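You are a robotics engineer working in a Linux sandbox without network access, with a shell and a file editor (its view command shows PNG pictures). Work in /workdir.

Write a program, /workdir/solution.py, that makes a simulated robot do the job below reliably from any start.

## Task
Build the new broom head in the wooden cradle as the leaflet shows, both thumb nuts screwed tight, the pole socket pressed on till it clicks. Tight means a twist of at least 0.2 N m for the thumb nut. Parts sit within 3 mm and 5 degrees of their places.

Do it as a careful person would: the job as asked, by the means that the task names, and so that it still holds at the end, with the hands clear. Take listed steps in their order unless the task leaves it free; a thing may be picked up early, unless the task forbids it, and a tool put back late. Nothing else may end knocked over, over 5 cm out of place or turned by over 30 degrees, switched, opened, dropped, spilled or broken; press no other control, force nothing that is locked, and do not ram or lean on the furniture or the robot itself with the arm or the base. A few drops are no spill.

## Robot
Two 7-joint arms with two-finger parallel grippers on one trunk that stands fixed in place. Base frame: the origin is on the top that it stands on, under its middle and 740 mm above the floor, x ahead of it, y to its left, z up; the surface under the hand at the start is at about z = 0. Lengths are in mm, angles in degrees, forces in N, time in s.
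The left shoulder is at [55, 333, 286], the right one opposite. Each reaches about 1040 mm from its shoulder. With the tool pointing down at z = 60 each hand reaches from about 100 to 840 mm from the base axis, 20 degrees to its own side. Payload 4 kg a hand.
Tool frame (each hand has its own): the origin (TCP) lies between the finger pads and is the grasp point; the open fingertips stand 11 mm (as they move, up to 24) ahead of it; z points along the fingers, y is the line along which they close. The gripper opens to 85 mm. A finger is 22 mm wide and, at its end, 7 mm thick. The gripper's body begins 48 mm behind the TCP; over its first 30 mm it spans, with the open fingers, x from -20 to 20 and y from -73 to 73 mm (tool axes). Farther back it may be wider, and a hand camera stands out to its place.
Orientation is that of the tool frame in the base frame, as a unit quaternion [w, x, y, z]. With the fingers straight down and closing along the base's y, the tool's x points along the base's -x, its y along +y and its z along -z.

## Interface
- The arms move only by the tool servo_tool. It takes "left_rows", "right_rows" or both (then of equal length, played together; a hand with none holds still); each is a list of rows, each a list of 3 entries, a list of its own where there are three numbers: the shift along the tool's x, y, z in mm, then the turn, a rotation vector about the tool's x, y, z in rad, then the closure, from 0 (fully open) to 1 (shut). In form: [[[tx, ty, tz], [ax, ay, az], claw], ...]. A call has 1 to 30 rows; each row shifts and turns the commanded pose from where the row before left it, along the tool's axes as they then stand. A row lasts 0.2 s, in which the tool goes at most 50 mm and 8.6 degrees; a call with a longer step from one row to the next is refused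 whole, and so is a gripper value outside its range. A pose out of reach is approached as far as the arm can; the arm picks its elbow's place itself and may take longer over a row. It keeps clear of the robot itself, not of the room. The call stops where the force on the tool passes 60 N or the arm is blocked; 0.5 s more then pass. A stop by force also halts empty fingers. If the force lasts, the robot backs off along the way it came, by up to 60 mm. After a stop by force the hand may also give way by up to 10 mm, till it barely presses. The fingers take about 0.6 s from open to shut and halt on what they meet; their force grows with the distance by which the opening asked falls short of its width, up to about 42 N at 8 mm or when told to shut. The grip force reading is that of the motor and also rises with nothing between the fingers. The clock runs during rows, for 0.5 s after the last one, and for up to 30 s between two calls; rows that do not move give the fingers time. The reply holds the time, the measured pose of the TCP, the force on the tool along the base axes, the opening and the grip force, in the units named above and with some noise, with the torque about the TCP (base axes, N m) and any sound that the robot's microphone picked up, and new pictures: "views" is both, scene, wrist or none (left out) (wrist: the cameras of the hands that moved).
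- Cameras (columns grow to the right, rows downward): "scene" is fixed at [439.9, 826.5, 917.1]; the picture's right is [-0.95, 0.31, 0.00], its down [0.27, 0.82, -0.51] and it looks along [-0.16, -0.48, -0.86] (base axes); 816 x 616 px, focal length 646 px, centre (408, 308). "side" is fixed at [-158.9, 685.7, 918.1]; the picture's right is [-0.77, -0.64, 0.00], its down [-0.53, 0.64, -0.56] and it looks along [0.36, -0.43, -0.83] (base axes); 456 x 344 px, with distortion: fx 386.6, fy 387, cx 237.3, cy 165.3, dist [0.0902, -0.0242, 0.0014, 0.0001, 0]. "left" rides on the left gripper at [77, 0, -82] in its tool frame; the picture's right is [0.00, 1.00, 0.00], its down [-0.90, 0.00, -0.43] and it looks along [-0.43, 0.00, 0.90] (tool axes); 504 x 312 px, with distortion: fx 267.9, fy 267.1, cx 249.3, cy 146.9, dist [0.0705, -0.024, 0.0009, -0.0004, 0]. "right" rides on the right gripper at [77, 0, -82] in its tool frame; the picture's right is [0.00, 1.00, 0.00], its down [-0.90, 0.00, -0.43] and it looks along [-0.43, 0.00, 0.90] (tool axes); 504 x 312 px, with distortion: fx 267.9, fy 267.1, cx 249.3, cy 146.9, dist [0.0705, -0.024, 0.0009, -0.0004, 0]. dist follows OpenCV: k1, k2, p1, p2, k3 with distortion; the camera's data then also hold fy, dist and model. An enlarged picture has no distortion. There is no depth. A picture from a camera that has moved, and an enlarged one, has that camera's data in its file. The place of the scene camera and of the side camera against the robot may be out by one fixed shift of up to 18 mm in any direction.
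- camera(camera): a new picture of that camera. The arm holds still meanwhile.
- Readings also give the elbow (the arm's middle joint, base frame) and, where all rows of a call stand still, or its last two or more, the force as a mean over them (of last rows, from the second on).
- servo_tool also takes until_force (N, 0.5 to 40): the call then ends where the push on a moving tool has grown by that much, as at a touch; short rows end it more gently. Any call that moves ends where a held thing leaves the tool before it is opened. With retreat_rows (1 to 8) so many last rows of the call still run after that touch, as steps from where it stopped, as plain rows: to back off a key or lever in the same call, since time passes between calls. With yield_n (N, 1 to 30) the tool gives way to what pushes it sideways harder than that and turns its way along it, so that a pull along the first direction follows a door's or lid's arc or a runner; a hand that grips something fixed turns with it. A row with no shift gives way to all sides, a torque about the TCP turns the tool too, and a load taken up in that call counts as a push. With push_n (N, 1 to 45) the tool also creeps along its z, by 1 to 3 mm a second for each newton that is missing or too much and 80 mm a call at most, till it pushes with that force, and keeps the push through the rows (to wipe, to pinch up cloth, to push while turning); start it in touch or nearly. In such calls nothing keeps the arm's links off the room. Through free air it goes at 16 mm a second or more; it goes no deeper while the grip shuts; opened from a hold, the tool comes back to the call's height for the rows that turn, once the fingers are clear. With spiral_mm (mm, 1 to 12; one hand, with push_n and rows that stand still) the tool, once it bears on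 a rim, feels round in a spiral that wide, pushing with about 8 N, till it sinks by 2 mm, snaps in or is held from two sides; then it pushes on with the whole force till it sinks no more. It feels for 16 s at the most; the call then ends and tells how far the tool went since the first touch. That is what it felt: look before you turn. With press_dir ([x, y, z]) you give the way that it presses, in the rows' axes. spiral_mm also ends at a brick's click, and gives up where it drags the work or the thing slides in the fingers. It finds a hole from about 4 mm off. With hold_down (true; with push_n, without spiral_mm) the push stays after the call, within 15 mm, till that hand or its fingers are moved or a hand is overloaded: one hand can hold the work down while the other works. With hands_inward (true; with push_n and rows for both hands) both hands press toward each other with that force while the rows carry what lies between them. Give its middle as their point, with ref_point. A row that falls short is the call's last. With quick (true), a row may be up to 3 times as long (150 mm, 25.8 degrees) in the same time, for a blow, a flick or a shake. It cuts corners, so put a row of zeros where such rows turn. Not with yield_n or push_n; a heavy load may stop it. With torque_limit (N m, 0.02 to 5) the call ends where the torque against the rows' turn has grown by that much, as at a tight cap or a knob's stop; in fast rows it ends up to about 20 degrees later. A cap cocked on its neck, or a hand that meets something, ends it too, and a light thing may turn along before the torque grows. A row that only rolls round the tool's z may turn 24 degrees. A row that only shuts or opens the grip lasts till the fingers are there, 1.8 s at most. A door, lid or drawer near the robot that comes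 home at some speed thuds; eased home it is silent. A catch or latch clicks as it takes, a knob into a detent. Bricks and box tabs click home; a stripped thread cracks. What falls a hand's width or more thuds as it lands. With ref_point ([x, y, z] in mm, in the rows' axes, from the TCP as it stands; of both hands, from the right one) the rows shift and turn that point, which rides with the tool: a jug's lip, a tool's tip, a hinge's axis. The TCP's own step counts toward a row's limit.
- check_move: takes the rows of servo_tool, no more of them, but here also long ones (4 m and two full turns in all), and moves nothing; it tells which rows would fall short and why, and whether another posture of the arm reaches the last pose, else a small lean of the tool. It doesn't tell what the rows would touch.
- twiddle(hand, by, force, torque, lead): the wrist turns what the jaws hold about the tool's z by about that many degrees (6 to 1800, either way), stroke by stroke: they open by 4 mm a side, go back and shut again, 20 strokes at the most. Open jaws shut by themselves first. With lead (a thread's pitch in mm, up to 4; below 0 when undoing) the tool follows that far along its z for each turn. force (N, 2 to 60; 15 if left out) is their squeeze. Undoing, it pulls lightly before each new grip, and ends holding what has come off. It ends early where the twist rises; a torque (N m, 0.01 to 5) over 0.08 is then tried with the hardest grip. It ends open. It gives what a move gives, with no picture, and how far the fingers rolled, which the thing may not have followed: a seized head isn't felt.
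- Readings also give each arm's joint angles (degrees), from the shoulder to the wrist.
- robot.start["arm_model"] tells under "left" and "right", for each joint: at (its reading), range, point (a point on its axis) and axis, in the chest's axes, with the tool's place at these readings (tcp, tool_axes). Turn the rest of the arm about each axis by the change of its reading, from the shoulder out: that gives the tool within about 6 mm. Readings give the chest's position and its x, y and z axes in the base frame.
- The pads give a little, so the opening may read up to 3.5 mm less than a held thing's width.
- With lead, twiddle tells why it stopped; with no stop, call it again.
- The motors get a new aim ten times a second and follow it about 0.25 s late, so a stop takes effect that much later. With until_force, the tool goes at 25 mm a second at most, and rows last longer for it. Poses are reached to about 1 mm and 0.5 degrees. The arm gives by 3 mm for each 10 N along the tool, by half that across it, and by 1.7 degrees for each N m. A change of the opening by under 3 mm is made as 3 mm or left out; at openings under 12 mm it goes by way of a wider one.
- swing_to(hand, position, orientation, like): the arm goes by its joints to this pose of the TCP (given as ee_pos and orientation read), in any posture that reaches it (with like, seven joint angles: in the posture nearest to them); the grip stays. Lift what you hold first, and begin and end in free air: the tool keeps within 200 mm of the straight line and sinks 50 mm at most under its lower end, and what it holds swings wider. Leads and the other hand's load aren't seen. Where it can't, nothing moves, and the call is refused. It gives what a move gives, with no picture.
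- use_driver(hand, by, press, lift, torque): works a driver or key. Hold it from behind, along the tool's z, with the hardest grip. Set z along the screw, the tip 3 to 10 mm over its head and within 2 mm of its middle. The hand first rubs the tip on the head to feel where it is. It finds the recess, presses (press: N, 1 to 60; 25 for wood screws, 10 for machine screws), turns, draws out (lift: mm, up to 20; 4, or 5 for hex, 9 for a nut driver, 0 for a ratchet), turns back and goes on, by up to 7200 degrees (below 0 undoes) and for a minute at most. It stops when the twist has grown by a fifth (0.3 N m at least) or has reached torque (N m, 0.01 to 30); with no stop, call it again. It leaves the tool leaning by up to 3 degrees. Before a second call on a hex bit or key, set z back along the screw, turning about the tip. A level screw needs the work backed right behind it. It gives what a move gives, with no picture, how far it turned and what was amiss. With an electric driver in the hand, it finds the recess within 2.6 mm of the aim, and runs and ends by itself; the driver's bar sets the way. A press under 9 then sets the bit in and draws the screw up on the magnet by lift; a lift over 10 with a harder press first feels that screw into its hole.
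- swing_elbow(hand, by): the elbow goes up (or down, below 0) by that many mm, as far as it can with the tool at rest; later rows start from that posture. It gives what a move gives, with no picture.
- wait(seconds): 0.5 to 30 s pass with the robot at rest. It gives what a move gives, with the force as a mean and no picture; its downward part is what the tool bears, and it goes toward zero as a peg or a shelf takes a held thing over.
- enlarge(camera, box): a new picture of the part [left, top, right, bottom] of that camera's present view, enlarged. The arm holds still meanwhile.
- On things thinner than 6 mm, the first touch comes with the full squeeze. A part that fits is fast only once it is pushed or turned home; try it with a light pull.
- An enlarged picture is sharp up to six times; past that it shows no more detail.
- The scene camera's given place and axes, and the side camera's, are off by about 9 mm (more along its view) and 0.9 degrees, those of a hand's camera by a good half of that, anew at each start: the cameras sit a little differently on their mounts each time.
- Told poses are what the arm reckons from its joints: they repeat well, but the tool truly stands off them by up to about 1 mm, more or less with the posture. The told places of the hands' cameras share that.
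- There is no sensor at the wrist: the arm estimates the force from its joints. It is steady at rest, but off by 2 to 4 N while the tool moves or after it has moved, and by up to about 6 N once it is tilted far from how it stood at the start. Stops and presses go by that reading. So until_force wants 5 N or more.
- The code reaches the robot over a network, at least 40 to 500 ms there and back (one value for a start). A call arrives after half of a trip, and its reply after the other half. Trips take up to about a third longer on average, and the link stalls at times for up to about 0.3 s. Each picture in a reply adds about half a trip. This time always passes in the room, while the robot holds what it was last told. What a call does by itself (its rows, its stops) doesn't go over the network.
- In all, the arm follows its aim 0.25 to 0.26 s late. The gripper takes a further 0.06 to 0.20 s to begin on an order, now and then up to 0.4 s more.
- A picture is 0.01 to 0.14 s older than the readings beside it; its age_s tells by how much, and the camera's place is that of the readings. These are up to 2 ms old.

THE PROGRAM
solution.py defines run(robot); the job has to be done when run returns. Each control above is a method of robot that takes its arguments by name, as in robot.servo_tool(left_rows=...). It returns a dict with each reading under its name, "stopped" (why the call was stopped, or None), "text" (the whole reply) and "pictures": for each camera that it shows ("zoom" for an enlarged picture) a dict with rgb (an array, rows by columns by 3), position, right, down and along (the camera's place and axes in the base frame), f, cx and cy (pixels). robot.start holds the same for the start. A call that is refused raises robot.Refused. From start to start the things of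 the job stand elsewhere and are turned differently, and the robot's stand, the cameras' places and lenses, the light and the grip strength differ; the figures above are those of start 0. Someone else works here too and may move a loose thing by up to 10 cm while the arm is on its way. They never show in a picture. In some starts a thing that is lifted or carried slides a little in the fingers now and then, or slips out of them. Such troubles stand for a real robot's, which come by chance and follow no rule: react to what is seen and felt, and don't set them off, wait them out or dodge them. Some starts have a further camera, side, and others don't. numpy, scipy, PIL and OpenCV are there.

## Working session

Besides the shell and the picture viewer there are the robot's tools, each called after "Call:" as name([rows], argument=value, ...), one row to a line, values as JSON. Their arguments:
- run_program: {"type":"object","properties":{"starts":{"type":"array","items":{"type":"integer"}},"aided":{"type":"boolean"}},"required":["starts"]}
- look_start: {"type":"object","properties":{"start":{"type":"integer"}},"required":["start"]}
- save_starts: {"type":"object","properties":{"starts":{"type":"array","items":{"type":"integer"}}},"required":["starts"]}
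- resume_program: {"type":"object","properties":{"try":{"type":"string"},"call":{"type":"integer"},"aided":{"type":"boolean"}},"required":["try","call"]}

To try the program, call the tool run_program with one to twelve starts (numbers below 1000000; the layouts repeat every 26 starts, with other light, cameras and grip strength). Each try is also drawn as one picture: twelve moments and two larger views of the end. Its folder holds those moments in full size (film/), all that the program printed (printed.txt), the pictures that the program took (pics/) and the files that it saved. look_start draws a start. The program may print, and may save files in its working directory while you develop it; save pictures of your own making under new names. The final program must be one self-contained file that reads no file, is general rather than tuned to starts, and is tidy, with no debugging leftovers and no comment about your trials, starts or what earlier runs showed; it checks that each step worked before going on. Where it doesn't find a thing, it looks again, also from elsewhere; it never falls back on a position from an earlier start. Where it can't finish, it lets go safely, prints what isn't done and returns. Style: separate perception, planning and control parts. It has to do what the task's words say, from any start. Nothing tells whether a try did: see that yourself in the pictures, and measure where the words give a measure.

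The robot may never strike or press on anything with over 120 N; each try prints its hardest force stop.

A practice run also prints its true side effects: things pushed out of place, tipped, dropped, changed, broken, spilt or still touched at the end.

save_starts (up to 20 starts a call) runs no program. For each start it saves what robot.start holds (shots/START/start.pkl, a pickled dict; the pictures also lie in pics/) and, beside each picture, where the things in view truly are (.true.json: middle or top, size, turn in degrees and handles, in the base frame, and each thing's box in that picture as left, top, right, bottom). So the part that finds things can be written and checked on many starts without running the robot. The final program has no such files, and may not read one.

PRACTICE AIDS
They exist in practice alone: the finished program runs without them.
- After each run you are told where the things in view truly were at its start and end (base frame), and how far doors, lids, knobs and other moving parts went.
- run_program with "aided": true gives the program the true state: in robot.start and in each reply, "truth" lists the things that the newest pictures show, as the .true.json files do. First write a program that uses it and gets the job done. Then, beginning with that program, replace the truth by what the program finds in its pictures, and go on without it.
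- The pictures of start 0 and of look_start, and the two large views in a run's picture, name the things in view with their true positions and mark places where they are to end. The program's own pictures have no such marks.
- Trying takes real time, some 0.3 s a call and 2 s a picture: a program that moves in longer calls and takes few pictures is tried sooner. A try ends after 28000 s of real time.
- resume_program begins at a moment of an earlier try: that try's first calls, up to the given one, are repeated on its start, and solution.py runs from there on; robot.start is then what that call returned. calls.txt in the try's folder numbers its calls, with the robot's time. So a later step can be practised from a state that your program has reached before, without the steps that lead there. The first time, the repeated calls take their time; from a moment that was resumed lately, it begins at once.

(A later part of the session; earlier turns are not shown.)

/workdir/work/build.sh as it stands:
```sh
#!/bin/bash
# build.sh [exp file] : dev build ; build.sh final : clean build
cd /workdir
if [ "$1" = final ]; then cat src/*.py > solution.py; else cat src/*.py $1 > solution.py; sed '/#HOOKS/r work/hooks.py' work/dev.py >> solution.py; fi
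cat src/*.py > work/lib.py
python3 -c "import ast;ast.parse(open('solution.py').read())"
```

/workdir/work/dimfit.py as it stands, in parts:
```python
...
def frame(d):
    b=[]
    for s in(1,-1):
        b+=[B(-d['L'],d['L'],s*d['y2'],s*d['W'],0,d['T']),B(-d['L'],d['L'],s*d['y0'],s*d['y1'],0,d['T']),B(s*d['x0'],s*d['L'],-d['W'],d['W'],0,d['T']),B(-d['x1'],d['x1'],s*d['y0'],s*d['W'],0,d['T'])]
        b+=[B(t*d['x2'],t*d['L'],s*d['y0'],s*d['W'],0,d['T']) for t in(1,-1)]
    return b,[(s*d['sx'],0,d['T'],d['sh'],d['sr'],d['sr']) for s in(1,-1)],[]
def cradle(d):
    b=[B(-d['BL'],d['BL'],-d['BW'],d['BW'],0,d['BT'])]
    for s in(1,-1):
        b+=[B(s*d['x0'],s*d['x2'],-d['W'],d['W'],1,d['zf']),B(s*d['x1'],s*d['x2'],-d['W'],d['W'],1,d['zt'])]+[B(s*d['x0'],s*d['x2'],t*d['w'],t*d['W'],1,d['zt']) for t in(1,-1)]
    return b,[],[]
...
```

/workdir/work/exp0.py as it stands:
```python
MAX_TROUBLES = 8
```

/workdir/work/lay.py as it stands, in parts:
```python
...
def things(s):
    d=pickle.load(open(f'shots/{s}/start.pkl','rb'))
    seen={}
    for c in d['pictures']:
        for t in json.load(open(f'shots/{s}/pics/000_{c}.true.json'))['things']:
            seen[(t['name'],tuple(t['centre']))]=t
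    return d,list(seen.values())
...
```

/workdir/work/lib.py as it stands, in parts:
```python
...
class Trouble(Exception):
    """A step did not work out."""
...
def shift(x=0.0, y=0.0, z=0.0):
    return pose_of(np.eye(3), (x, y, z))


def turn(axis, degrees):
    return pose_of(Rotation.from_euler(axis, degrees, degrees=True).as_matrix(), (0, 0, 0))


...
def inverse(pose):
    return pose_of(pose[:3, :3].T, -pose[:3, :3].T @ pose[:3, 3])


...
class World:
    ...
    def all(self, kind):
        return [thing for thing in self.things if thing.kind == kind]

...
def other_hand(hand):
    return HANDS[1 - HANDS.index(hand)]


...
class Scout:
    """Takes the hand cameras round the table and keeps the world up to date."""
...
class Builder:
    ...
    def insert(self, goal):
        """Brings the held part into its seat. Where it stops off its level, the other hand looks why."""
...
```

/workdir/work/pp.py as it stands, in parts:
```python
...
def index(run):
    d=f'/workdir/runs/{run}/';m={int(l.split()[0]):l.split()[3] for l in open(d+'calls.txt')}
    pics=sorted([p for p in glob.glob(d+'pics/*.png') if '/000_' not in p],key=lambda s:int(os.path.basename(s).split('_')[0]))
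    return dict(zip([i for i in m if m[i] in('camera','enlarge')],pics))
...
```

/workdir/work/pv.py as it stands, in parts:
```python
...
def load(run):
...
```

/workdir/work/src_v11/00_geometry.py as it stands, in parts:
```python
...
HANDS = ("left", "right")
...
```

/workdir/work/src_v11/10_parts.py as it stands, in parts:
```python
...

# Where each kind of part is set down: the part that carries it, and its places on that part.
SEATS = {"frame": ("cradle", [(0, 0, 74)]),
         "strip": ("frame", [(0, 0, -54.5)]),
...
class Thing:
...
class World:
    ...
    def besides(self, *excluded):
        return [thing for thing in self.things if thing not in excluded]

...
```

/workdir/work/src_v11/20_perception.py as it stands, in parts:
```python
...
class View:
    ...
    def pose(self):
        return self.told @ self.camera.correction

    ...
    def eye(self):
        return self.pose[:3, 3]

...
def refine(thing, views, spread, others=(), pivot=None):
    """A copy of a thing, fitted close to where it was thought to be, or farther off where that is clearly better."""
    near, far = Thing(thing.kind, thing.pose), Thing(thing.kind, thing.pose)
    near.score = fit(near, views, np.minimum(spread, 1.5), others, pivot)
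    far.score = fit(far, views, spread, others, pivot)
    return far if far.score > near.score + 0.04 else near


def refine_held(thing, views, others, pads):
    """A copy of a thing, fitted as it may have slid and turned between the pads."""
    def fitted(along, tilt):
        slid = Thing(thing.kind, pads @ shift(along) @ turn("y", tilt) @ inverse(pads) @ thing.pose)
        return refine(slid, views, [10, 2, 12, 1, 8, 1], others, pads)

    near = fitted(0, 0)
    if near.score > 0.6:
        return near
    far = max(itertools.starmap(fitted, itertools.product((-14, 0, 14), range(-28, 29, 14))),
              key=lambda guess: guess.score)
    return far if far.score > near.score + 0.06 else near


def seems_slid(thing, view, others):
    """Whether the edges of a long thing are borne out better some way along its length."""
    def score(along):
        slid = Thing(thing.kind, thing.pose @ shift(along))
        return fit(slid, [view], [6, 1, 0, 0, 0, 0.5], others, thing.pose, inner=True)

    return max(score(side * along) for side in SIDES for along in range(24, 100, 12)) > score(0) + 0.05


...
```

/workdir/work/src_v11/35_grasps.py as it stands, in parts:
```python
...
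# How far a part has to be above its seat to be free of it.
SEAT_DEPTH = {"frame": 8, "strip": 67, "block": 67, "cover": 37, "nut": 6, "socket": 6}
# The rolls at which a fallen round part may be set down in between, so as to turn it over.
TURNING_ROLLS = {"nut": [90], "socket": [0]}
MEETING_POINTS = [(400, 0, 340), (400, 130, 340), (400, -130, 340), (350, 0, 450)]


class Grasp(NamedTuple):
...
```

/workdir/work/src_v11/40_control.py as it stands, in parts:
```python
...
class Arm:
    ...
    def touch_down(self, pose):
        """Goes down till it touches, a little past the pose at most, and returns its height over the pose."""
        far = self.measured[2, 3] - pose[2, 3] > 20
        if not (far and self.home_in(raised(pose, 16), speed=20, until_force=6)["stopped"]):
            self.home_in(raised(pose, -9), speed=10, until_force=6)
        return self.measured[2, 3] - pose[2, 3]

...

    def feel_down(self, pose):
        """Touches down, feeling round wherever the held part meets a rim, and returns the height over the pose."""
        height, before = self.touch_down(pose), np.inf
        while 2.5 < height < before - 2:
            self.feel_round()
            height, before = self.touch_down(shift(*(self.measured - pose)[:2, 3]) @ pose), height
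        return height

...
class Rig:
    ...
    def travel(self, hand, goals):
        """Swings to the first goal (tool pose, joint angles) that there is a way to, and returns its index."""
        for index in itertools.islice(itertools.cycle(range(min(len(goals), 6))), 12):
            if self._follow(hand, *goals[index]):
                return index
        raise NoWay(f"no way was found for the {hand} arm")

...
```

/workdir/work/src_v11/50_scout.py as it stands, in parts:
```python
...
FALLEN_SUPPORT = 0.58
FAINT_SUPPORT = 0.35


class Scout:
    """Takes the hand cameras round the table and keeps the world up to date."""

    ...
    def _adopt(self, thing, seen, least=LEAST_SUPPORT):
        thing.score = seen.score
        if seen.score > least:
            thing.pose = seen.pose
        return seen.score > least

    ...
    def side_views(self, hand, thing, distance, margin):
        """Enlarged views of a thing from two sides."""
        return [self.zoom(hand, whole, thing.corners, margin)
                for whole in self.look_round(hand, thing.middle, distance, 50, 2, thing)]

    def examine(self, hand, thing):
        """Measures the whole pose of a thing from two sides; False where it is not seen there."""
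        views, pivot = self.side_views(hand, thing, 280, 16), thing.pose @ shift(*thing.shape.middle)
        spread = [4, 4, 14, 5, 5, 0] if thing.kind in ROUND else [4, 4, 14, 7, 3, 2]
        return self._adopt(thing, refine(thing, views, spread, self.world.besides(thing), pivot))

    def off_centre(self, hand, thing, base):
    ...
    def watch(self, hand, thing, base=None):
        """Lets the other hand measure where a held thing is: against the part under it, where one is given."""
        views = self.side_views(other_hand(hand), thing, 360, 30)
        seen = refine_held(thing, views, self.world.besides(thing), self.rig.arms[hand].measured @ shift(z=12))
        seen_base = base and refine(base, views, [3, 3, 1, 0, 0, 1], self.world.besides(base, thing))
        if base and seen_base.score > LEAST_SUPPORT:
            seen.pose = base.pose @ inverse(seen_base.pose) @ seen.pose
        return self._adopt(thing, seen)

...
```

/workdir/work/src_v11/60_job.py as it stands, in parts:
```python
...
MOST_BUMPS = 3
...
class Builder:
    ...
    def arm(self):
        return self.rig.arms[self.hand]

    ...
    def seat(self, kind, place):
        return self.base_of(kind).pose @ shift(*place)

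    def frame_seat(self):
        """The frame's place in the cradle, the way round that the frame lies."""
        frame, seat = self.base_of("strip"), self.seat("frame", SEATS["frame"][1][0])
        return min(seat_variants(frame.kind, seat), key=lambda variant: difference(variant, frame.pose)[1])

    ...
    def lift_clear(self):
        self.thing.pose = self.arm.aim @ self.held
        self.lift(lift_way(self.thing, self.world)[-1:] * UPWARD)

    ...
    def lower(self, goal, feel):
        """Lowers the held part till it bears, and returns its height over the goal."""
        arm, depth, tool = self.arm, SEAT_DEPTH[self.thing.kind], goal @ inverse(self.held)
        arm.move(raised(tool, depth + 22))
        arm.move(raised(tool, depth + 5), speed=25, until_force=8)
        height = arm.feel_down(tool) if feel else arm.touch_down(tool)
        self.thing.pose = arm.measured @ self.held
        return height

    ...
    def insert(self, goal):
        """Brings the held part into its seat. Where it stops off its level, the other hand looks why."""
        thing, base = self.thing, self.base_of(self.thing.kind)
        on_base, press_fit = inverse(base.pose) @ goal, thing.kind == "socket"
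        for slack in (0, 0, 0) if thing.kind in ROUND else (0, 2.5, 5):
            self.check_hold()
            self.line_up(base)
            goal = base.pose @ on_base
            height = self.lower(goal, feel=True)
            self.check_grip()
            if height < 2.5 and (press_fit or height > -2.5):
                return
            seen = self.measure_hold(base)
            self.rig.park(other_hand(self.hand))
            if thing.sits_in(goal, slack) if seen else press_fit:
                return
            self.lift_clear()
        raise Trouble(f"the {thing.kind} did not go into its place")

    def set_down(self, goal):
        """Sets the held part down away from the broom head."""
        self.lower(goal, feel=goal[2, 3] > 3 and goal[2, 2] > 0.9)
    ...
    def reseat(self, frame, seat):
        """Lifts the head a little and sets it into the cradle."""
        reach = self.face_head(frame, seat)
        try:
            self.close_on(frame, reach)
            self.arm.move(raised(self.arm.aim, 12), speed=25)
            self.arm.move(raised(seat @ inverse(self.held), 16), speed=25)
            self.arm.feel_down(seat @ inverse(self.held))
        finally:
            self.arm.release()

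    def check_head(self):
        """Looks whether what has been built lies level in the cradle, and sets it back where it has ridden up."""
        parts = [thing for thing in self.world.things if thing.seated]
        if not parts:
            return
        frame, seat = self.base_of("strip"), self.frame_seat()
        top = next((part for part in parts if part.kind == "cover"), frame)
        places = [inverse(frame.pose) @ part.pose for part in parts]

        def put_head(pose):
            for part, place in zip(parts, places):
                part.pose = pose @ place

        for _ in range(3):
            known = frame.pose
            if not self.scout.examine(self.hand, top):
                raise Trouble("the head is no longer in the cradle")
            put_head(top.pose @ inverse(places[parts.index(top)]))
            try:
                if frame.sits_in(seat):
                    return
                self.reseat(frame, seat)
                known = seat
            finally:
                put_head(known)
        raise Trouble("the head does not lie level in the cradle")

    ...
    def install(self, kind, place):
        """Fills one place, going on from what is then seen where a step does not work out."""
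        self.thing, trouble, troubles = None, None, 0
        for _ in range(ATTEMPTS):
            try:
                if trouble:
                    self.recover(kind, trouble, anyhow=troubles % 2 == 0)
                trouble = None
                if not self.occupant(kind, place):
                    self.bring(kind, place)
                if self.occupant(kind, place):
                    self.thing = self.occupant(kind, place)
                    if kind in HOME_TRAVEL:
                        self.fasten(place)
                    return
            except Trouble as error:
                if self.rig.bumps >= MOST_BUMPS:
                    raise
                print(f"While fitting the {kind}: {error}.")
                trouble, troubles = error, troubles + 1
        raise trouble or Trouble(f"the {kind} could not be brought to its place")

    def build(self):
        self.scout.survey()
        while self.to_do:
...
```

```bash
cd /workdir && cp -r src work/src_v11b && python3 - <<'E'
import re
def sub(f,a,b):
    s=open(f).read(); assert s.count(a)==1,(f,a,s.count(a)); open(f,'w').write(s.replace(a,b))
s=open('src/20_perception.py').read()
old=s[s.index('def refine_held('):s.index('def seems_slid(')]
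sub('src/20_perception.py',old,'''def refine_widely(thing, views, spread, others, pivot, motions):
    """A refined copy of a thing. Where that fits poorly, it is also tried after each of the motions about the pivot."""
    def fitted(step):
        return refine(Thing(thing.kind, pivot @ step @ inverse(pivot) @ thing.pose), views, spread, others, pivot)

    near = fitted(np.eye(4))
    if near.score > 0.62:
        return near
    far = max(map(fitted, motions), key=lambda guess: guess.score, default=near)
    return far if far.score > near.score + 0.06 else near


''')
sub('src/50_scout.py','''FAINT_SUPPORT = 0.35
''','''FAINT_SUPPORT = 0.35
# How a part may have slid and turned between the pads, and how the head may have ridden up on the cradle.
SLIDES = [shift(along) @ turn("y", tilt) for along in (-14, 0, 14) for tilt in range(-28, 29, 14)]
RIDES = [shift(0, across, 6) @ turn("z", heading) for across in range(-28, 29, 7) for heading in range(-8, 9, 4)]
''')
sub('src/50_scout.py','''        return self._adopt(thing, refine(thing, views, spread, self.world.besides(thing), pivot))
''','''        motions = RIDES if thing.seated and thing.kind in ("frame", "cover") else []
        return self._adopt(thing, refine_widely(thing, views, spread, self.world.besides(thing), pivot, motions))
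''')
sub('src/50_scout.py','''        views = self.side_views(other_hand(hand), thing, 360, 30)
        seen = refine_held(thing, views, self.world.besides(thing), self.rig.arms[hand].measured @ shift(z=12))
''','''        views, pads = self.side_views(other_hand(hand), thing, 360, 30), self.rig.arms[hand].measured @ shift(z=12)
        seen = refine_widely(thing, views, [10, 2, 12, 1, 8, 1], self.world.besides(thing), pads, SLIDES)
''')
sub('src/40_control.py','''    def feel_down(self, pose):
        """Touches down, feeling round wherever the held part meets a rim, and returns the height over the pose."""
        height, before = self.touch_down(pose), np.inf
        while 2.5 < height < before - 2:
''','''    def feel_down(self, pose, lowest_rim):
        """Touches down, feeling round wherever the held part meets a rim, and returns the height over the pose."""
        height, before = self.touch_down(pose), np.inf
        while lowest_rim < height < before - 2:
''')
sub('src/35_grasps.py','''"nut": 6, "socket": 6}
''','''"nut": 6, "socket": 6}
# Under this height over its seat a part has passed every edge that could catch it.
LOWEST_RIM = {"frame": 2.5, "strip": 15, "block": 10.5, "cover": 2.5, "nut": 2.5, "socket": 2.5}
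# A part that bears while the hand is no higher than this has only slid in the fingers, and is guided into its seat.
GUIDED = {"frame": 2.5, "strip": 20, "block": 20, "cover": 12, "nut": 2.5, "socket": 2.5}
''')
sub('src/60_job.py','''arm.feel_down(tool) if feel''','''arm.feel_down(tool, LOWEST_RIM[self.thing.kind]) if feel''')
sub('src/60_job.py','''self.arm.feel_down(seat @ inverse(self.held))''','''self.arm.feel_down(seat @ inverse(self.held), LOWEST_RIM[frame.kind])''')
sub('src/60_job.py','''            if height < 2.5 and (press_fit or height > -2.5):''','''            if height < GUIDED[thing.kind] and (press_fit or height > -2.5):''')
sub('src/60_job.py','''            self.lift_clear()
        raise Trouble(f"the {thing.kind} did not go into its place")
''','''            self.lift_clear()
            if base.kind == "frame" and height < SEAT_DEPTH[thing.kind] - 15:
                break  # drawing the part out may have lifted the frame
        raise Trouble(f"the {thing.kind} did not go into its place")
''')
sub('src/60_job.py','''            if not self.scout.examine(self.hand, top):
                raise Trouble("the head is no longer in the cradle")
''','''            if not self.scout.examine(self.hand, top):
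                if len(parts) > 1:
                    raise Trouble("the head is no longer in the cradle")
                return self.fetch_back(frame)
''')
sub('src/60_job.py','''    def check_head(self):
''','''    def fetch_back(self, frame):
        """Seeks the bare frame where it has left the cradle, and puts it in again."""
        thing, frame.seated = self.thing, False
        self.install(frame.kind, FRAME_PLACE)
        self.thing = thing

    def check_head(self):
''')
sub('src/60_job.py','''self.seat("frame", SEATS["frame"][1][0])''','''self.seat("frame", FRAME_PLACE)''')
sub('src/10_parts.py','''# Where each kind of part is set down: the part that carries it, and its places on that part.
SEATS = {"frame": ("cradle", [(0, 0, 74)]),''','''FRAME_PLACE = (0, 0, 74)
# Where each kind of part is set down: the part that carries it, and its places on that part.
SEATS = {"frame": ("cradle", [FRAME_PLACE]),''')
sub('src/60_job.py','''                if self.rig.bumps >= MOST_BUMPS:
                    raise
                print(f"While fitting the {kind}: {error}.")
                trouble, troubles = error, troubles + 1
        raise trouble or Trouble(f"the {kind} could not be brought to its place")
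''','''                print(f"While fitting the {kind}: {error}.")
                trouble, troubles = error, troubles + 1
                if self.rig.bumps >= MOST_BUMPS:
                    break
        raise GiveUp(f"the {kind} could not be brought to its place")
''')
E
grep -n "class Trouble" -B2 -A22 src/*.py | cut -d- -f3- | head -40; cat work/exp3.py; awk 'length>120' src/*.py
```

```text
src/00_geometry.py:19:class Trouble(Exception):
    """A step did not work out."""


class Dropped(Trouble):
    """A part has left the fingers near a point."""

    def __init__(self, point):
        super().__init__("the part slipped out of the fingers")
        self.point = point


class NoWay(Trouble):
    """An arm cannot get where it is wanted."""


# ======================================================================================
# Geometry
# ======================================================================================

def pose_of(rotation, position):
    pose = np.eye(4)
    pose[:3, :3] = rotation
CAMS = {'left': ([-4.73963, -2.38285, 1.09801, 0.00186, 0.00282, -0.00189], [-0.1372, -0.1155]), 'right': ([0.7753, 0.03331, 3.41772, 0.00022, 0.00232, 0.01439], [-0.0574, -0.1786])}

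MAX_TROUBLES = 6
SKIP_NUTS = 1
VERBOSE = 1
STOP_AFTER = 'socket'
def _survey(s):
    b = B[0]; w = s.world; w.floor = 0.0; w.left, w.right, w.back = 762, -640, 690
    for h in HANDS: s.cameras[h].correction = motion(np.array(CAMS[h][0])); s.cameras[h].table_pixels = np.array([CAMS[h][1]] * 5000)
    def add(k, p, seated=False):
        t = Thing(k, p); t.seated = seated; w.things.append(t); return t
    for k, *a in [('cradle', 300, -40, -90), ('leaflet', 624, -45, -90), ('carton', 660, -480, -96), ('strip holder', 439, 300, -74), ('block holder', 210, 288, -63), ('socket', 369, -375, 131)]: add(k, rest_pose(k, *a))
    for k, p in b.to_do[:7]: add(k, b.seat(k, p), True)
    add('nut', shift(299, -143, 112), True)
    nut = add('nut', shift(376, -497, 0)); nut.origins.append(nut.pose)
    b.to_do = [e for e in b.to_do[7:] if not b.occupant(*e)]
    b.hand = 'right'; a = b.arm; a.closure, a.held_width, a.held_force = 1.0, 26.2, 46.5
    b.held = inverse(a.measured) @ shift(*a.measured[:3, 3]) @ shift(z=-26.5); nut.pose = a.measured @ b.held
    def first(kind, place):
        del b.bring; b.thing = nut
        back = (a.measured, a.joints)
        b.carry(b.rig.ranked('right', [shift(620, -300, 800) @ turn('z', h) for h in (0, 90, 180, 270)] + [shift(480, -330, 950) @ turn('z', h) for h in (0, 90, 180, 270)], 10))
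        a.grip(33); a.move(a.aim, rest=3); a.grip(0); a.held_width = a.width; b.carry([back]); a.held_width = 26.2
        note('start', a.width, a.grip_force)
        note('sees_held', s.sees_held('right', nut))
        held = b.held; note('measure_hold', b.measure_hold()); b.held = held; nut.pose = a.measured @ held
        b.insert(shift(*b.seat(kind, place)[:3, 3]))
    b.bring = first
Scout.survey = _survey
```

```bash
cd /workdir && cat > work/ed.py <<'E'
def sub(f,a,b):
    f='/workdir/'+f; s=open(f).read(); assert s.count(a)==1,(f,a,s.count(a)); open(f,'w').write(s.replace(a,b))
E
python3 - <<'E'
import sys; sys.path.insert(0,'work')
from ed import sub
sub('src/00_geometry.py','''    """An arm cannot get where it is wanted."""
''','''    """An arm cannot get where it is wanted."""


class GiveUp(Exception):
    """The job cannot be finished."""
''')
sub('src/40_control.py','''        """Swings to the first goal (tool pose, joint angles) that there is a way to, and returns its index."""
        for index in itertools.islice(itertools.cycle(range(min(len(goals), 6))), 12):
''','''        """Swings to an early one of the goals (tool pose, joint angles) that has a way to it, and returns its index."""
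        for index in np.r_[0:6, 7:60:9] % len(goals) if goals else ():
''')
E
cat > work/exp5.py <<'E'
MAX_TROUBLES = 6
STOP_AFTER = 'block'
def _survey(s):
    import pickle
    st = pickle.load(open('/workdir/runs/060_start30571/log.pkl', 'rb'))[1][66]
    b = B[0]; w = s.world; w.left, w.right, w.back, w.floor = st['room']; b.hand = 'left'
    for (k, p, seated), e in zip(st['things'], st['extra']):
        t = Thing(k, p); t.seated = seated; vars(t).update(e); w.things.append(t)
    for h in HANDS: s.cameras[h].correction, s.cameras[h].table_pixels = st['cams'][h]
    b.to_do.pop(0)
    def first(kind, place):
        del b.bring; b.thing = w.all('strip')[0]; b.thing.origins.append(b.thing.pose); raise Trouble('as before')
    b.bring = first
Scout.survey = _survey
E
work/build.sh work/exp5.py; awk 'length>120' src/*.py
```

```text
(no output)
```

Call:
resume_program(try="059_start30571", call=134, aided=true)

```text
start 30571: the program crashed; ended at 489 s after 66 calls; force stops 0; side effects: none; picture: runs/061_start30571/film.png
truly, at the start (base frame, mm): slotted frame middle [467.0, -202.0, 25.0], turned -86.0 degrees; bristle block middle [257.0, 286.0, 50.0], turned -95.0 degrees; bristle block middle [312.0, 280.0, 50.0], turned -95.0 degrees; bristle block middle [247.0, 186.0, 50.0], turned -95.0 degrees; bristle block middle [303.0, 181.0, 50.0], turned -95.0 degrees; squeegee strip middle [416.0, 192.0, 50.0], turned -80.0 degrees; head cover middle [172.0, -442.0, 23.0], turned 79.0 degrees; thumb nut middle [350.0, -326.0, 8.0], turned -156.0 degrees; thumb nut middle [393.0, -136.0, 8.0], turned 94.0 degrees; pole socket middle [255.0, -287.0, 15.0], turned 164.0 degrees; leaflet middle [616.0, -8.0, 133.0], turned -90.0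 degrees; strip holder middle [415.0, 192.0, 15.0], turned -80.0 degrees; bristle holder middle [280.0, 233.0, 18.0], turned -95.0 degrees
truly, at the end (base frame, mm): slotted frame middle [300.0, -91.0, 99.0], turned -90.0 degrees; bristle block middle [257.0, 286.0, 50.0], turned -95.0 degrees; bristle block middle [312.0, 280.0, 50.0], turned -95.0 degrees; bristle block middle [247.0, 186.0, 50.0], turned -95.0 degrees; bristle block middle [303.0, 181.0, 50.0], turned -95.0 degrees; squeegee strip middle [300.0, -91.0, 64.0], turned -90.0 degrees; head cover middle [172.0, -442.0, 23.0], turned 79.0 degrees; thumb nut middle [350.0, -326.0, 8.0], turned -156.0 degrees; thumb nut middle [393.0, -136.0, 8.0], turned 94.0 degrees; pole socket middle [255.0, -287.0, 15.0], turned 164.0 degrees; leaflet middle [616.0, -8.0, 133.0], turned -90.0 degrees; strip holder middle [417.0, 192.0, 15.0], turned -80.0 degrees; bristle holder middle [280.0, 233.0, 18.0], turned -95.0 degrees
While fitting the strip: as before.
stop
```

Call:
resume_program(try="059_start30571", call=148, aided=true)

```text
start 30571: the program crashed; ended at 591 s after 92 calls; force stops 0; side effects: none; picture: runs/062_start30571/film.png
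truly, at the start (base frame, mm): slotted frame middle [467.0, -202.0, 25.0], turned -86.0 degrees; bristle block middle [257.0, 286.0, 50.0], turned -95.0 degrees; bristle block middle [312.0, 280.0, 50.0], turned -95.0 degrees; bristle block middle [247.0, 186.0, 50.0], turned -95.0 degrees; bristle block middle [303.0, 181.0, 50.0], turned -95.0 degrees; squeegee strip middle [416.0, 192.0, 50.0], turned -80.0 degrees; head cover middle [172.0, -442.0, 23.0], turned 79.0 degrees; thumb nut middle [350.0, -326.0, 8.0], turned -156.0 degrees; thumb nut middle [393.0, -136.0, 8.0], turned 94.0 degrees; pole socket middle [255.0, -287.0, 15.0], turned 164.0 degrees; leaflet middle [616.0, -8.0, 133.0], turned -90.0 degrees; strip holder middle [415.0, 192.0, 15.0], turned -80.0 degrees; bristle holder middle [280.0, 233.0, 18.0], turned -95.0 degrees
truly, at the end (base frame, mm): slotted frame middle [299.0, -91.0, 99.0], turned -90.0 degrees; bristle block middle [257.0, 286.0, 50.0], turned -95.0 degrees; bristle block middle [312.0, 280.0, 50.0], turned -95.0 degrees; bristle block middle [247.0, 186.0, 50.0], turned -95.0 degrees; bristle block middle [303.0, 181.0, 50.0], turned -95.0 degrees; squeegee strip middle [299.0, -91.0, 64.0], turned -91.0 degrees; head cover middle [172.0, -442.0, 23.0], turned 79.0 degrees; thumb nut middle [350.0, -326.0, 8.0], turned -156.0 degrees; thumb nut middle [405.0, -133.0, 8.0], turned 125.0 degrees; pole socket middle [255.0, -287.0, 15.0], turned 164.0 degrees; leaflet middle [616.0, -8.0, 133.0], turned -90.0 degrees; strip holder middle [417.0, 192.0, 15.0], turned -80.0 degrees; bristle holder middle [280.0, 233.0, 18.0], turned -95.0 degrees
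While fitting the strip: as before.
While fitting the frame: the frame is not where it was.
stop
```

```bash
cd /workdir && cut -c1-200 runs/061_start30571/notes.txt | head -12; echo; cut -c1-200 runs/062_start30571/notes.txt | head -20; cp -r src work/src_v12; work/build.sh work/exp0.py; cat work/nb.sh
```

```text
[0] let_go 1
[6] examine frame l True sup 0.86 mid [317.8 -90.6 105.2] moved [  0.  -22.6   7.4 -13.5  -0.1  -0.3] TRUE-EST [ 0.2 -0.4 -1.2]
[14] touch_down err [0.8 0.  0.6] F [-1.2, -2.4, 0.6]
[17] reseat done
[22] examine frame l True sup 0.91 mid [300.7 -90.1  99.3] moved [-0.5 -0.7  0.9 -0.3 -0.2 -0.1] TRUE-EST [ 0.3  0.1 -0.3]
[38] make_sure [416.2 192.7  50.6] -> 0.89 [417.1 192.5  50. ] TRUE-EST [-0.1 -0.5 -0. ] tilt 0/0
[38] find_fallen strip True
[38] recover 
[38] plan seat left 0.0 w8.8 0s
[42] inspect strip l True sup 0.83 mid [416.9 192.8  50. ] moved [ 0.3  0.1  0.  -0.   0.  -0.3] TRUE-EST [ 0.1 -0.8 -0. ] tilt 0/0
[44] inspect strip l True sup 0.84 mid [416.6 192.1  50. ] moved [-0.6  0.4  0.   0.  -0.   0.1] TRUE-EST [ 0.4 -0.1 -0. ] tilt 0/0
[50] pick left cost 0.0 tilt 0 w 8.8 t 466

[0] let_go 1
[5] examine frame l False sup 0.28 mid [300.9 -90.7  98.4] moved [0. 0. 0. 0. 0. 0.] TRUE-EST [ 25.1 -24.3 -61.4]
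[5] plan 
[7] inspect frame l False sup 0.30 mid [300.9 -90.7  98.4] moved [0. 0. 0. 0. 0. 0.] TRUE-EST [ 25.1 -24.3 -61.4]
[7] bring TROUBLE the frame is not where it was
[7] let_go 1
[23] make_sure [ 315.6 -122.4   24.1] -> 0.89 [ 326.3 -114.9   37.2] TRUE-EST [-0.3 -0.1 -0.2] tilt 0/0
[23] find_fallen frame True
[23] recover 
[23] plan seat left 0.1 w56 0s
[28] inspect frame l True sup 0.80 mid [ 326.2 -115.4   37.2] moved [-0.4  0.4 -0.  -0.   0.   0.1] TRUE-EST [-0.2  0.4 -0.2] tilt 0/0
[30] inspect frame l True sup 0.81 mid [ 326.  -115.4   37.2] moved [ 0.1  0.1 -0.   0.  -0.  -0. ] TRUE-EST [-0.   0.4 -0.2] tilt 0/0
[36] pick left cost 0.1 tilt 0 w 56.1 t 504
[40] touch_down err [ 0.2 -1.3  0.7] F [0.8, -0.6, 0.0]
[48] examine frame l True sup 0.92 mid [299.9 -90.   99. ] moved [ 1.   0.3 -0.2 -0.3 -0.3 -0.4] TRUE-EST [ 0.1 -0.   0. ] tilt 0/0
[48] bring ----- seated True h 0.0 real 129
[64] make_sure [416.2 192.7  50.5] -> 0.88 [416.9 192.4  49.9] TRUE-EST [ 0.1 -0.4  0.1] tilt 0/1
[64] find_fallen strip True
[64] recover 
[64] plan seat left 0.0 w8.8 0s
python3 na.py "$@" | tr '|' '\n' | grep -E '==|ms None|False|examine|missing|reseat|Error|heard|ms 0.5|off_centre|:T ' | sed 's/ \+/ /g' | cut -c1-70 | tr '\n' '|' | sed 's/==/\n/g'| cut -c1-600
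```

Call:
run_program(starts=[31000,31001,31002,31003,31004,31005], aided=true)

```text
start 31000: the program ran to its end; ended at 1182 s after 435 calls; force stops 0; side effects: none; picture: runs/063_start31000/film.png
truly, at the start (base frame, mm): slotted frame middle [428.0, 258.0, 25.0], turned 64.0 degrees; bristle block middle [176.0, 472.0, 50.0], turned -101.0 degrees; bristle block middle [231.0, 461.0, 50.0], turned -101.0 degrees; bristle block middle [156.0, 374.0, 50.0], turned -101.0 degrees; bristle block middle [211.0, 363.0, 50.0], turned -101.0 degrees; squeegee strip middle [324.0, 572.0, 50.0], turned -91.0 degrees; head cover middle [150.0, 79.0, 23.0], turned -67.0 degrees; thumb nut middle [417.0, 105.0, 8.0], turned -128.0 degrees; thumb nut middle [291.0, 11.0, 8.0], turned -88.0 degrees; pole socket middle [223.0, -134.0, 15.0], turned -132.0 degrees; strip holder middle [323.0, 572.0, 15.0], turned -91.0 degrees; leaflet middle [624.0, 210.0, 133.0], turned -90.0 degrees; bristle holder middle [194.0, 418.0, 18.0], turned -101.0 degrees
truly, at the end (base frame, mm): slotted frame middle [301.0, 210.0, 99.0], turned 90.0 degrees; bristle block middle [285.0, 164.0, 64.0], turned 90.0 degrees; bristle block middle [318.0, 164.0, 64.0], turned -90.0 degrees; bristle block middle [284.0, 256.0, 64.0], turned -90.0 degrees; bristle block middle [317.0, 257.0, 64.0], turned -90.0 degrees; squeegee strip middle [301.0, 210.0, 64.0], turned -90.0 degrees; head cover middle [300.0, 210.0, 109.0], turned -90.0 degrees; thumb nut middle [301.0, 108.0, 120.0], turned -154.0 degrees; thumb nut middle [300.0, 312.0, 120.0], turned -112.0 degrees; pole socket middle [301.0, 210.0, 145.0], turned 21.0 degrees
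The broom head is built.

start 31001: the program ran to its end; ended at 1255 s after 510 calls; force stops 0; side effects: none; picture: runs/063_start31001/film.png
truly, at the start (base frame, mm): slotted frame middle [423.0, 103.0, 25.0], turned 84.0 degrees; bristle block middle [156.0, 536.0, 50.0], turned -95.0 degrees; bristle block middle [212.0, 531.0, 50.0], turned -95.0 degrees; bristle block middle [148.0, 436.0, 50.0], turned -95.0 degrees; bristle block middle [203.0, 432.0, 50.0], turned -95.0 degrees; squeegee strip middle [395.0, 519.0, 50.0], turned -126.0 degrees; head cover middle [124.0, 24.0, 23.0], turned -73.0 degrees; thumb nut middle [181.0, 248.0, 8.0], turned 64.0 degrees; thumb nut middle [377.0, -87.0, 8.0], turned -65.0 degrees; pole socket middle [234.0, 118.0, 15.0], turned 75.0 degrees; strip holder middle [395.0, 520.0, 15.0], turned -126.0 degrees; bristle holder middle [180.0, 484.0, 18.0], turned -95.0 degrees; leaflet middle [624.0, 210.0, 133.0], turned -90.0 degrees
truly, at the end (base frame, mm): slotted frame middle [301.0, 210.0, 99.0], turned 90.0 degrees; bristle block middle [284.0, 164.0, 64.0], turned 90.0 degrees; bristle block middle [318.0, 164.0, 64.0], turned 90.0 degrees; bristle block middle [285.0, 256.0, 64.0], turned -90.0 degrees; bristle block middle [317.0, 257.0, 64.0], turned -90.0 degrees; squeegee strip middle [301.0, 210.0, 64.0], turned 90.0 degrees; head cover middle [300.0, 211.0, 109.0], turned -90.0 degrees; thumb nut middle [300.0, 312.0, 120.0], turned 41.0 degrees; thumb nut middle [301.0, 108.0, 120.0], turned -63.0 degrees; pole socket middle [300.0, 211.0, 145.0], turned 48.0 degrees
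While fitting the socket: no socket was found that a hand can take.
While fitting the socket: no socket was found that a hand can take.
While fitting the socket: the part slipped out of the fingers.
The broom head is built.

start 31002: the program ran to its end; ended at 1046 s after 412 calls; force stops 0; side effects: none; picture: runs/063_start31002/film.png
truly, at the start (base frame, mm): slotted frame middle [423.0, 206.0, 25.0], turned 84.0 degrees; bristle block middle [303.0, 538.0, 50.0], turned -100.0 degrees; bristle block middle [358.0, 529.0, 50.0], turned -100.0 degrees; bristle block middle [286.0, 440.0, 50.0], turned -100.0 degrees; bristle block middle [341.0, 430.0, 50.0], turned -100.0 degrees; squeegee strip middle [431.0, 503.0, 50.0], turned -91.0 degrees; head cover middle [123.0, -77.0, 23.0], turned 90.0 degrees; thumb nut middle [315.0, -231.0, 8.0], turned 34.0 degrees; thumb nut middle [440.0, -7.0, 8.0], turned 46.0 degrees; pole socket middle [524.0, -136.0, 15.0], turned 69.0 degrees; bristle holder middle [322.0, 484.0, 18.0], turned -100.0 degrees; strip holder middle [430.0, 503.0, 15.0], turned -91.0 degrees; leaflet middle [588.0, 235.0, 133.0], turned -87.0 degrees; refill carton middle [660.0, -230.0, 60.0], turned -96.0 degrees
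truly, at the end (base frame, mm): slotted frame middle [301.0, 211.0, 99.0], turned 90.0 degrees; bristle block middle [285.0, 164.0, 64.0], turned 90.0 degrees; bristle block middle [318.0, 165.0, 64.0], turned -90.0 degrees; bristle block middle [284.0, 257.0, 64.0], turned 90.0 degrees; bristle block middle [317.0, 257.0, 64.0], turned -90.0 degrees; squeegee strip middle [301.0, 211.0, 64.0], turned -90.0 degrees; head cover middle [301.0, 210.0, 109.0], turned 90.0 degrees; thumb nut middle [300.0, 313.0, 120.0], turned 129.0 degrees; thumb nut middle [301.0, 109.0, 120.0], turned 53.0 degrees; pole socket middle [301.0, 210.0, 145.0], turned 22.0 degrees
The broom head is built.

start 31003: the program ran to its end; ended at 1162 s after 407 calls; force stops 0; side effects: none; picture: runs/063_start31003/film.png
truly, at the start (base frame, mm): slotted frame middle [441.0, -93.0, 25.0], turned -86.0 degrees; bristle block middle [289.0, 304.0, 50.0], turned -104.0 degrees; bristle block middle [344.0, 290.0, 50.0], turned -104.0 degrees; bristle block middle [265.0, 207.0, 50.0], turned -104.0 degrees; bristle block middle [320.0, 193.0, 50.0], turned -104.0 degrees; squeegee strip middle [451.0, 233.0, 50.0], turned -107.0 degrees; head cover middle [402.0, -376.0, 23.0], turned 1.0 degrees; thumb nut middle [433.0, -266.0, 8.0], turned 58.0 degrees; thumb nut middle [211.0, -62.0, 8.0], turned -132.0 degrees; pole socket middle [118.0, -240.0, 15.0], turned 80.0 degrees; strip holder middle [450.0, 233.0, 15.0], turned -107.0 degrees; leaflet middle [627.0, -68.0, 133.0], turned -89.0 degrees; bristle holder middle [304.0, 248.0, 18.0], turned -104.0 degrees; refill carton middle [660.0, -530.0, 60.0], turned -96.0 degrees
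truly, at the end (base frame, mm): slotted frame middle [301.0, -91.0, 99.0], turned -90.0 degrees; bristle block middle [285.0, -46.0, 64.0], turned 90.0 degrees; bristle block middle [318.0, -46.0, 64.0], turned -90.0 degrees; bristle block middle [285.0, -138.0, 64.0], turned -90.0 degrees; bristle block middle [318.0, -137.0, 64.0], turned -90.0 degrees; squeegee strip middle [301.0, -91.0, 64.0], turned 90.0 degrees; head cover middle [301.0, -91.0, 109.0], turned 90.0 degrees; thumb nut middle [301.0, -193.0, 120.0], turned 68.0 degrees; thumb nut middle [301.0, 11.0, 120.0], turned -132.0 degrees; pole socket middle [301.0, -91.0, 145.0], turned 30.0 degrees
The broom head is built.

start 31004: the program ran to its end; ended at 1097 s after 417 calls; force stops 0; side effects: none; picture: runs/063_start31004/film.png
truly, at the start (base frame, mm): slotted frame middle [449.0, -102.0, 25.0], turned 95.0 degrees; bristle block middle [182.0, 191.0, 50.0], turned -122.0 degrees; bristle block middle [230.0, 161.0, 50.0], turned -122.0 degrees; bristle block middle [129.0, 106.0, 50.0], turned -122.0 degrees; bristle block middle [177.0, 76.0, 50.0], turned -122.0 degrees; squeegee strip middle [438.0, 156.0, 50.0], turned -106.0 degrees; head cover middle [410.0, -429.0, 23.0], turned 115.0 degrees; thumb nut middle [218.0, -104.0, 8.0], turned 104.0 degrees; thumb nut middle [487.0, -262.0, 8.0], turned -43.0 degrees; pole socket middle [360.0, -261.0, 15.0], turned -142.0 degrees; leaflet middle [627.0, -22.0, 133.0], turned -91.0 degrees; refill carton middle [660.0, -480.0, 60.0], turned -96.0 degrees; strip holder middle [437.0, 157.0, 15.0], turned -106.0 degrees
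truly, at the end (base frame, mm): slotted frame middle [300.0, -39.0, 99.0], turned 90.0 degrees; bristle block middle [316.0, 7.0, 64.0], turned -90.0 degrees; bristle block middle [284.0, -86.0, 64.0], turned -90.0 degrees; bristle block middle [283.0, 7.0, 64.0], turned -90.0 degrees; bristle block middle [316.0, -85.0, 64.0], turned -90.0 degrees; squeegee strip middle [300.0, -39.0, 64.0], turned 90.0 degrees; head cover middle [300.0, -40.0, 109.0], turned -90.0 degrees; thumb nut middle [300.0, 63.0, 120.0], turned 107.0 degrees; thumb nut middle [299.0, -141.0, 120.0], turned -9.0 degrees; pole socket middle [300.0, -40.0, 145.0], turned 31.0 degrees
The broom head is built.

start 31005: the program ran to its end; ended at 1134 s after 444 calls; force stops 0; side effects: none; picture: runs/063_start31005/film.png
truly, at the start (base frame, mm): slotted frame middle [437.0, -44.0, 25.0], turned -82.0 degrees; bristle block middle [121.0, 177.0, 50.0], turned -52.0 degrees; bristle block middle [165.0, 212.0, 50.0], turned -52.0 degrees; bristle block middle [183.0, 98.0, 50.0], turned -52.0 degrees; bristle block middle [227.0, 133.0, 50.0], turned -52.0 degrees; squeegee strip middle [380.0, 214.0, 50.0], turned -101.0 degrees; head cover middle [215.0, -467.0, 23.0], turned -170.0 degrees; thumb nut middle [210.0, -278.0, 8.0], turned 25.0 degrees; thumb nut middle [401.0, -349.0, 8.0], turned -94.0 degrees; pole socket middle [289.0, -377.0, 15.0], turned 163.0 degrees; leaflet middle [612.0, -42.0, 133.0], turned -86.0 degrees; refill carton middle [660.0, -530.0, 60.0], turned -96.0 degrees; strip holder middle [379.0, 215.0, 15.0], turned -101.0 degrees
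truly, at the end (base frame, mm): slotted frame middle [301.0, -90.0, 99.0], turned -90.0 degrees; bristle block middle [285.0, -43.0, 64.0], turned -90.0 degrees; bristle block middle [318.0, -43.0, 64.0], turned -90.0 degrees; bristle block middle [318.0, -135.0, 64.0], turned -90.0 degrees; bristle block middle [285.0, -135.0, 64.0], turned -90.0 degrees; squeegee strip middle [301.0, -90.0, 64.0], turned 90.0 degrees; head cover middle [300.0, -89.0, 109.0], turned -90.0 degrees; thumb nut middle [301.0, 12.0, 120.0], turned 59.0 degrees; thumb nut middle [301.0, -192.0, 120.0], turned -61.0 degrees; pole socket middle [300.0, -89.0, 145.0], turned 39.0 degrees
While fitting the block: the block does not sit in its place.
The broom head is built.
```

```bash
cd /workdir; grep -n "TROUBLE" -B12 -A26 runs/063_start31005/notes.txt | cut -d- -f2- | cut -c1-190; grep -n "socket" runs/063_start31001/notes.txt | cut -c1-190 | head -30
```

```text
[147] examine block l True sup 0.67 mid [ 283.2 -138.1   63.5] moved [-0.6  0.1 -0.1  0.2  0.3 -0.1] TRUE-EST [-0.2  0.1  0.5]
[147] bring ----- seated True h 0.0 real 266
[147] plan 
[147] plan 
[153] inspect block r True sup 0.79 mid [164.1 211.7  49.8] moved [ 0.2 -0.1  0.  -0.  -0.  -2.3] TRUE-EST [0.9 0.3 0.2]
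[156] inspect block r True sup 0.83 mid [164.4 211.3  49.8] moved [-0.5 -0.  -0.  -0.   0.  -0.1] TRUE-EST [0.6 0.7 0.2]
[162] pick right cost 0.9 tilt 0 w 10.0 t 338
[165] line_up frame r None sup 0.79 mid [299.2 -90.8  98.4] moved [ 0.6  0.7 -0.   0.  -0.  -0.2] TRUE-EST [ 0.8 -0.2  0.6]
[169] touch_down err [ 0.3  0.2 16.2] F [-1.4, -0.1, 1.2]
[170] feel_round [  1.1  -1.5 -12.2]
[171] touch_down err [0. 0. 4.] F [-0.7, 0.0, 0.7]
[180] examine block r True sup 0.60 mid [317.2 -44.6  66.9] moved [ 1.7  0.3 -0.3 -0.  -0.4 -0.9] TRUE-EST [ 0.8 -1.4 -2.9]
49:[180] bring TROUBLE the block does not sit in its place
[180] let_go 1
[185] examine frame r True sup 0.80 mid [299.8 -90.8  98.1] moved [-0.1 -0.3 -0.4  0.8  0.2  0. ] TRUE-EST [ 1.2 -0.2  0.9]
[200] make_sure [315.3 -44.   62.5] -> 0.74 [317.  -45.4  64.4] TRUE-EST [ 1.  -0.6 -0.4] tilt 0/1
[200] find_fallen block True
[200] recover 
[200] plan 
[203] inspect block r True sup 0.77 mid [120.  177.2  49.8] moved [-0.4 -0.   0.  -0.   0.  -0.2] TRUE-EST [ 1.  -0.2  0.2]
[206] inspect block r True sup 0.77 mid [120.3 177.   49.8] moved [-0.4 -0.1 -0.   0.   0.   0. ] TRUE-EST [0.7 0.  0.2]
[212] pick right cost 0.4 tilt 0 w 10.0 t 430
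[215] line_up frame r None sup 0.82 mid [300.4 -90.9  98.4] moved [-0.1 -1.2 -0.  -0.  -0.  -0.1] TRUE-EST [ 0.6 -0.1  0.6]
[219] touch_down err [-0.6  0.5 12.4] F [-1.4, -0.3, 0.8]
[220] feel_round [ -0.3  -0.2 -11.8]
[221] touch_down err [0.2 0.4 0.6] F [-0.6, 0.3, 0.2]
[230] examine block r True sup 0.79 mid [283.1 -43.1  62.9] moved [ 1.6  1.  -0.9  0.4 -0.9 -1.2] TRUE-EST [ 0.9 -0.9  1.1]
[230] bring ----- seated True h 0.0 real 391
[230] plan 
[234] inspect cover r True sup 0.82 mid [ 214.8 -466.6   22.7] moved [ 0.8  0.6  0.   0.   0.  -0.1] TRUE-EST [ 0.2 -0.4  0.3]
[236] inspect cover r True sup 0.78 mid [ 215.1 -466.4   22.7] moved [0.4 0.1 0.  0.  0.  0. ] TRUE-EST [-0.1 -0.6  0.3]
[242] pick right cost 1.8 tilt 15 w 56.0 t 481
[245] line_up frame r None sup 0.00 mid [300.4 -90.9  98.4] moved [0. 0. 0. 0. 0. 0.] TRUE-EST [-0.4 -0.1  0.6]
[249] touch_down err [-0.6  0.7  0.1] F [0.9, -0.4, 0.2]
[258] examine cover r True sup 0.76 mid [299.6 -90.  109.2] moved [-0.1  0.1  0.5  0.2  0.2  0.1] TRUE-EST [ 0.4 -0.  -0.2]
[258] bring ----- seated True h 0.0 real 430
[258] plan 
[258] plan 
[261] inspect nut r True sup 0.85 mid [ 400.8 -348.6    8. ] moved [ 0.3  1.7  0.  -0.  -0.  -0. ] TRUE-EST [ 0.2 -0.4 -0. ]
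108:[362] tell_ends socket l True sup 0.89 mid [234.4 118.4  15.3] moved [ 0.4  0.5  0.   0.   1.5 -0.1] TRUE-EST [-0.4 -0.4 -0.3]
110:[362] bring TROUBLE no socket was found that a hand can take
115:[377] tell_ends socket l True sup 0.84 mid [233.7 118.5  15.9] moved [ 6.5  1.  -0.8  0.  -2.5  0.1] TRUE-EST [ 0.3 -0.5 -0.9]
117:[377] bring TROUBLE no socket was found that a hand can take
121:[399] find_fallen socket True
124:[405] inspect socket r True sup 0.90 mid [234.1 118.6  15.2] moved [-0.2 -0.1  0.3 -0.   0.3  0. ] TRUE-EST [-0.1 -0.6 -0.2] tilt 93/93
125:[408] inspect socket r True sup 0.87 mid [232.7 118.5  15.2] moved [-1.7 -0.3 -0.4 -0.1  0.6  0. ] TRUE-EST [ 1.3 -0.5 -0.2] tilt 93/93
132:[442] find_fallen socket True
136:[450] inspect socket l True sup 0.65 mid [ 212.  -115.4   15. ] moved [ 0.   0.   1.1  0.  -0.5  0. ] TRUE-EST [1.  0.4 0. ] tilt 93/93
137:[453] inspect socket l True sup 0.70 mid [ 212.  -115.6   15. ] moved [ 0.2  0.   0.2 -0.  -0.   0. ] TRUE-EST [1.  0.6 0. ] tilt 93/93
142:[477] examine socket l True sup 0.76 mid [300.2 210.2 153.4] moved [-0.  -0.8 -0.4 -0.3  0.8 -0. ] TRUE-EST [-0.2 -0.2 -0.4] tilt 1/1
146:[495] examine socket l True sup 0.71 mid [299.8 210.5 145.6] moved [ 0.1  0.  -7.8  0.2 -1.1  0. ] TRUE-EST [ 0.2  0.5 -0.6] tilt 0/0
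```

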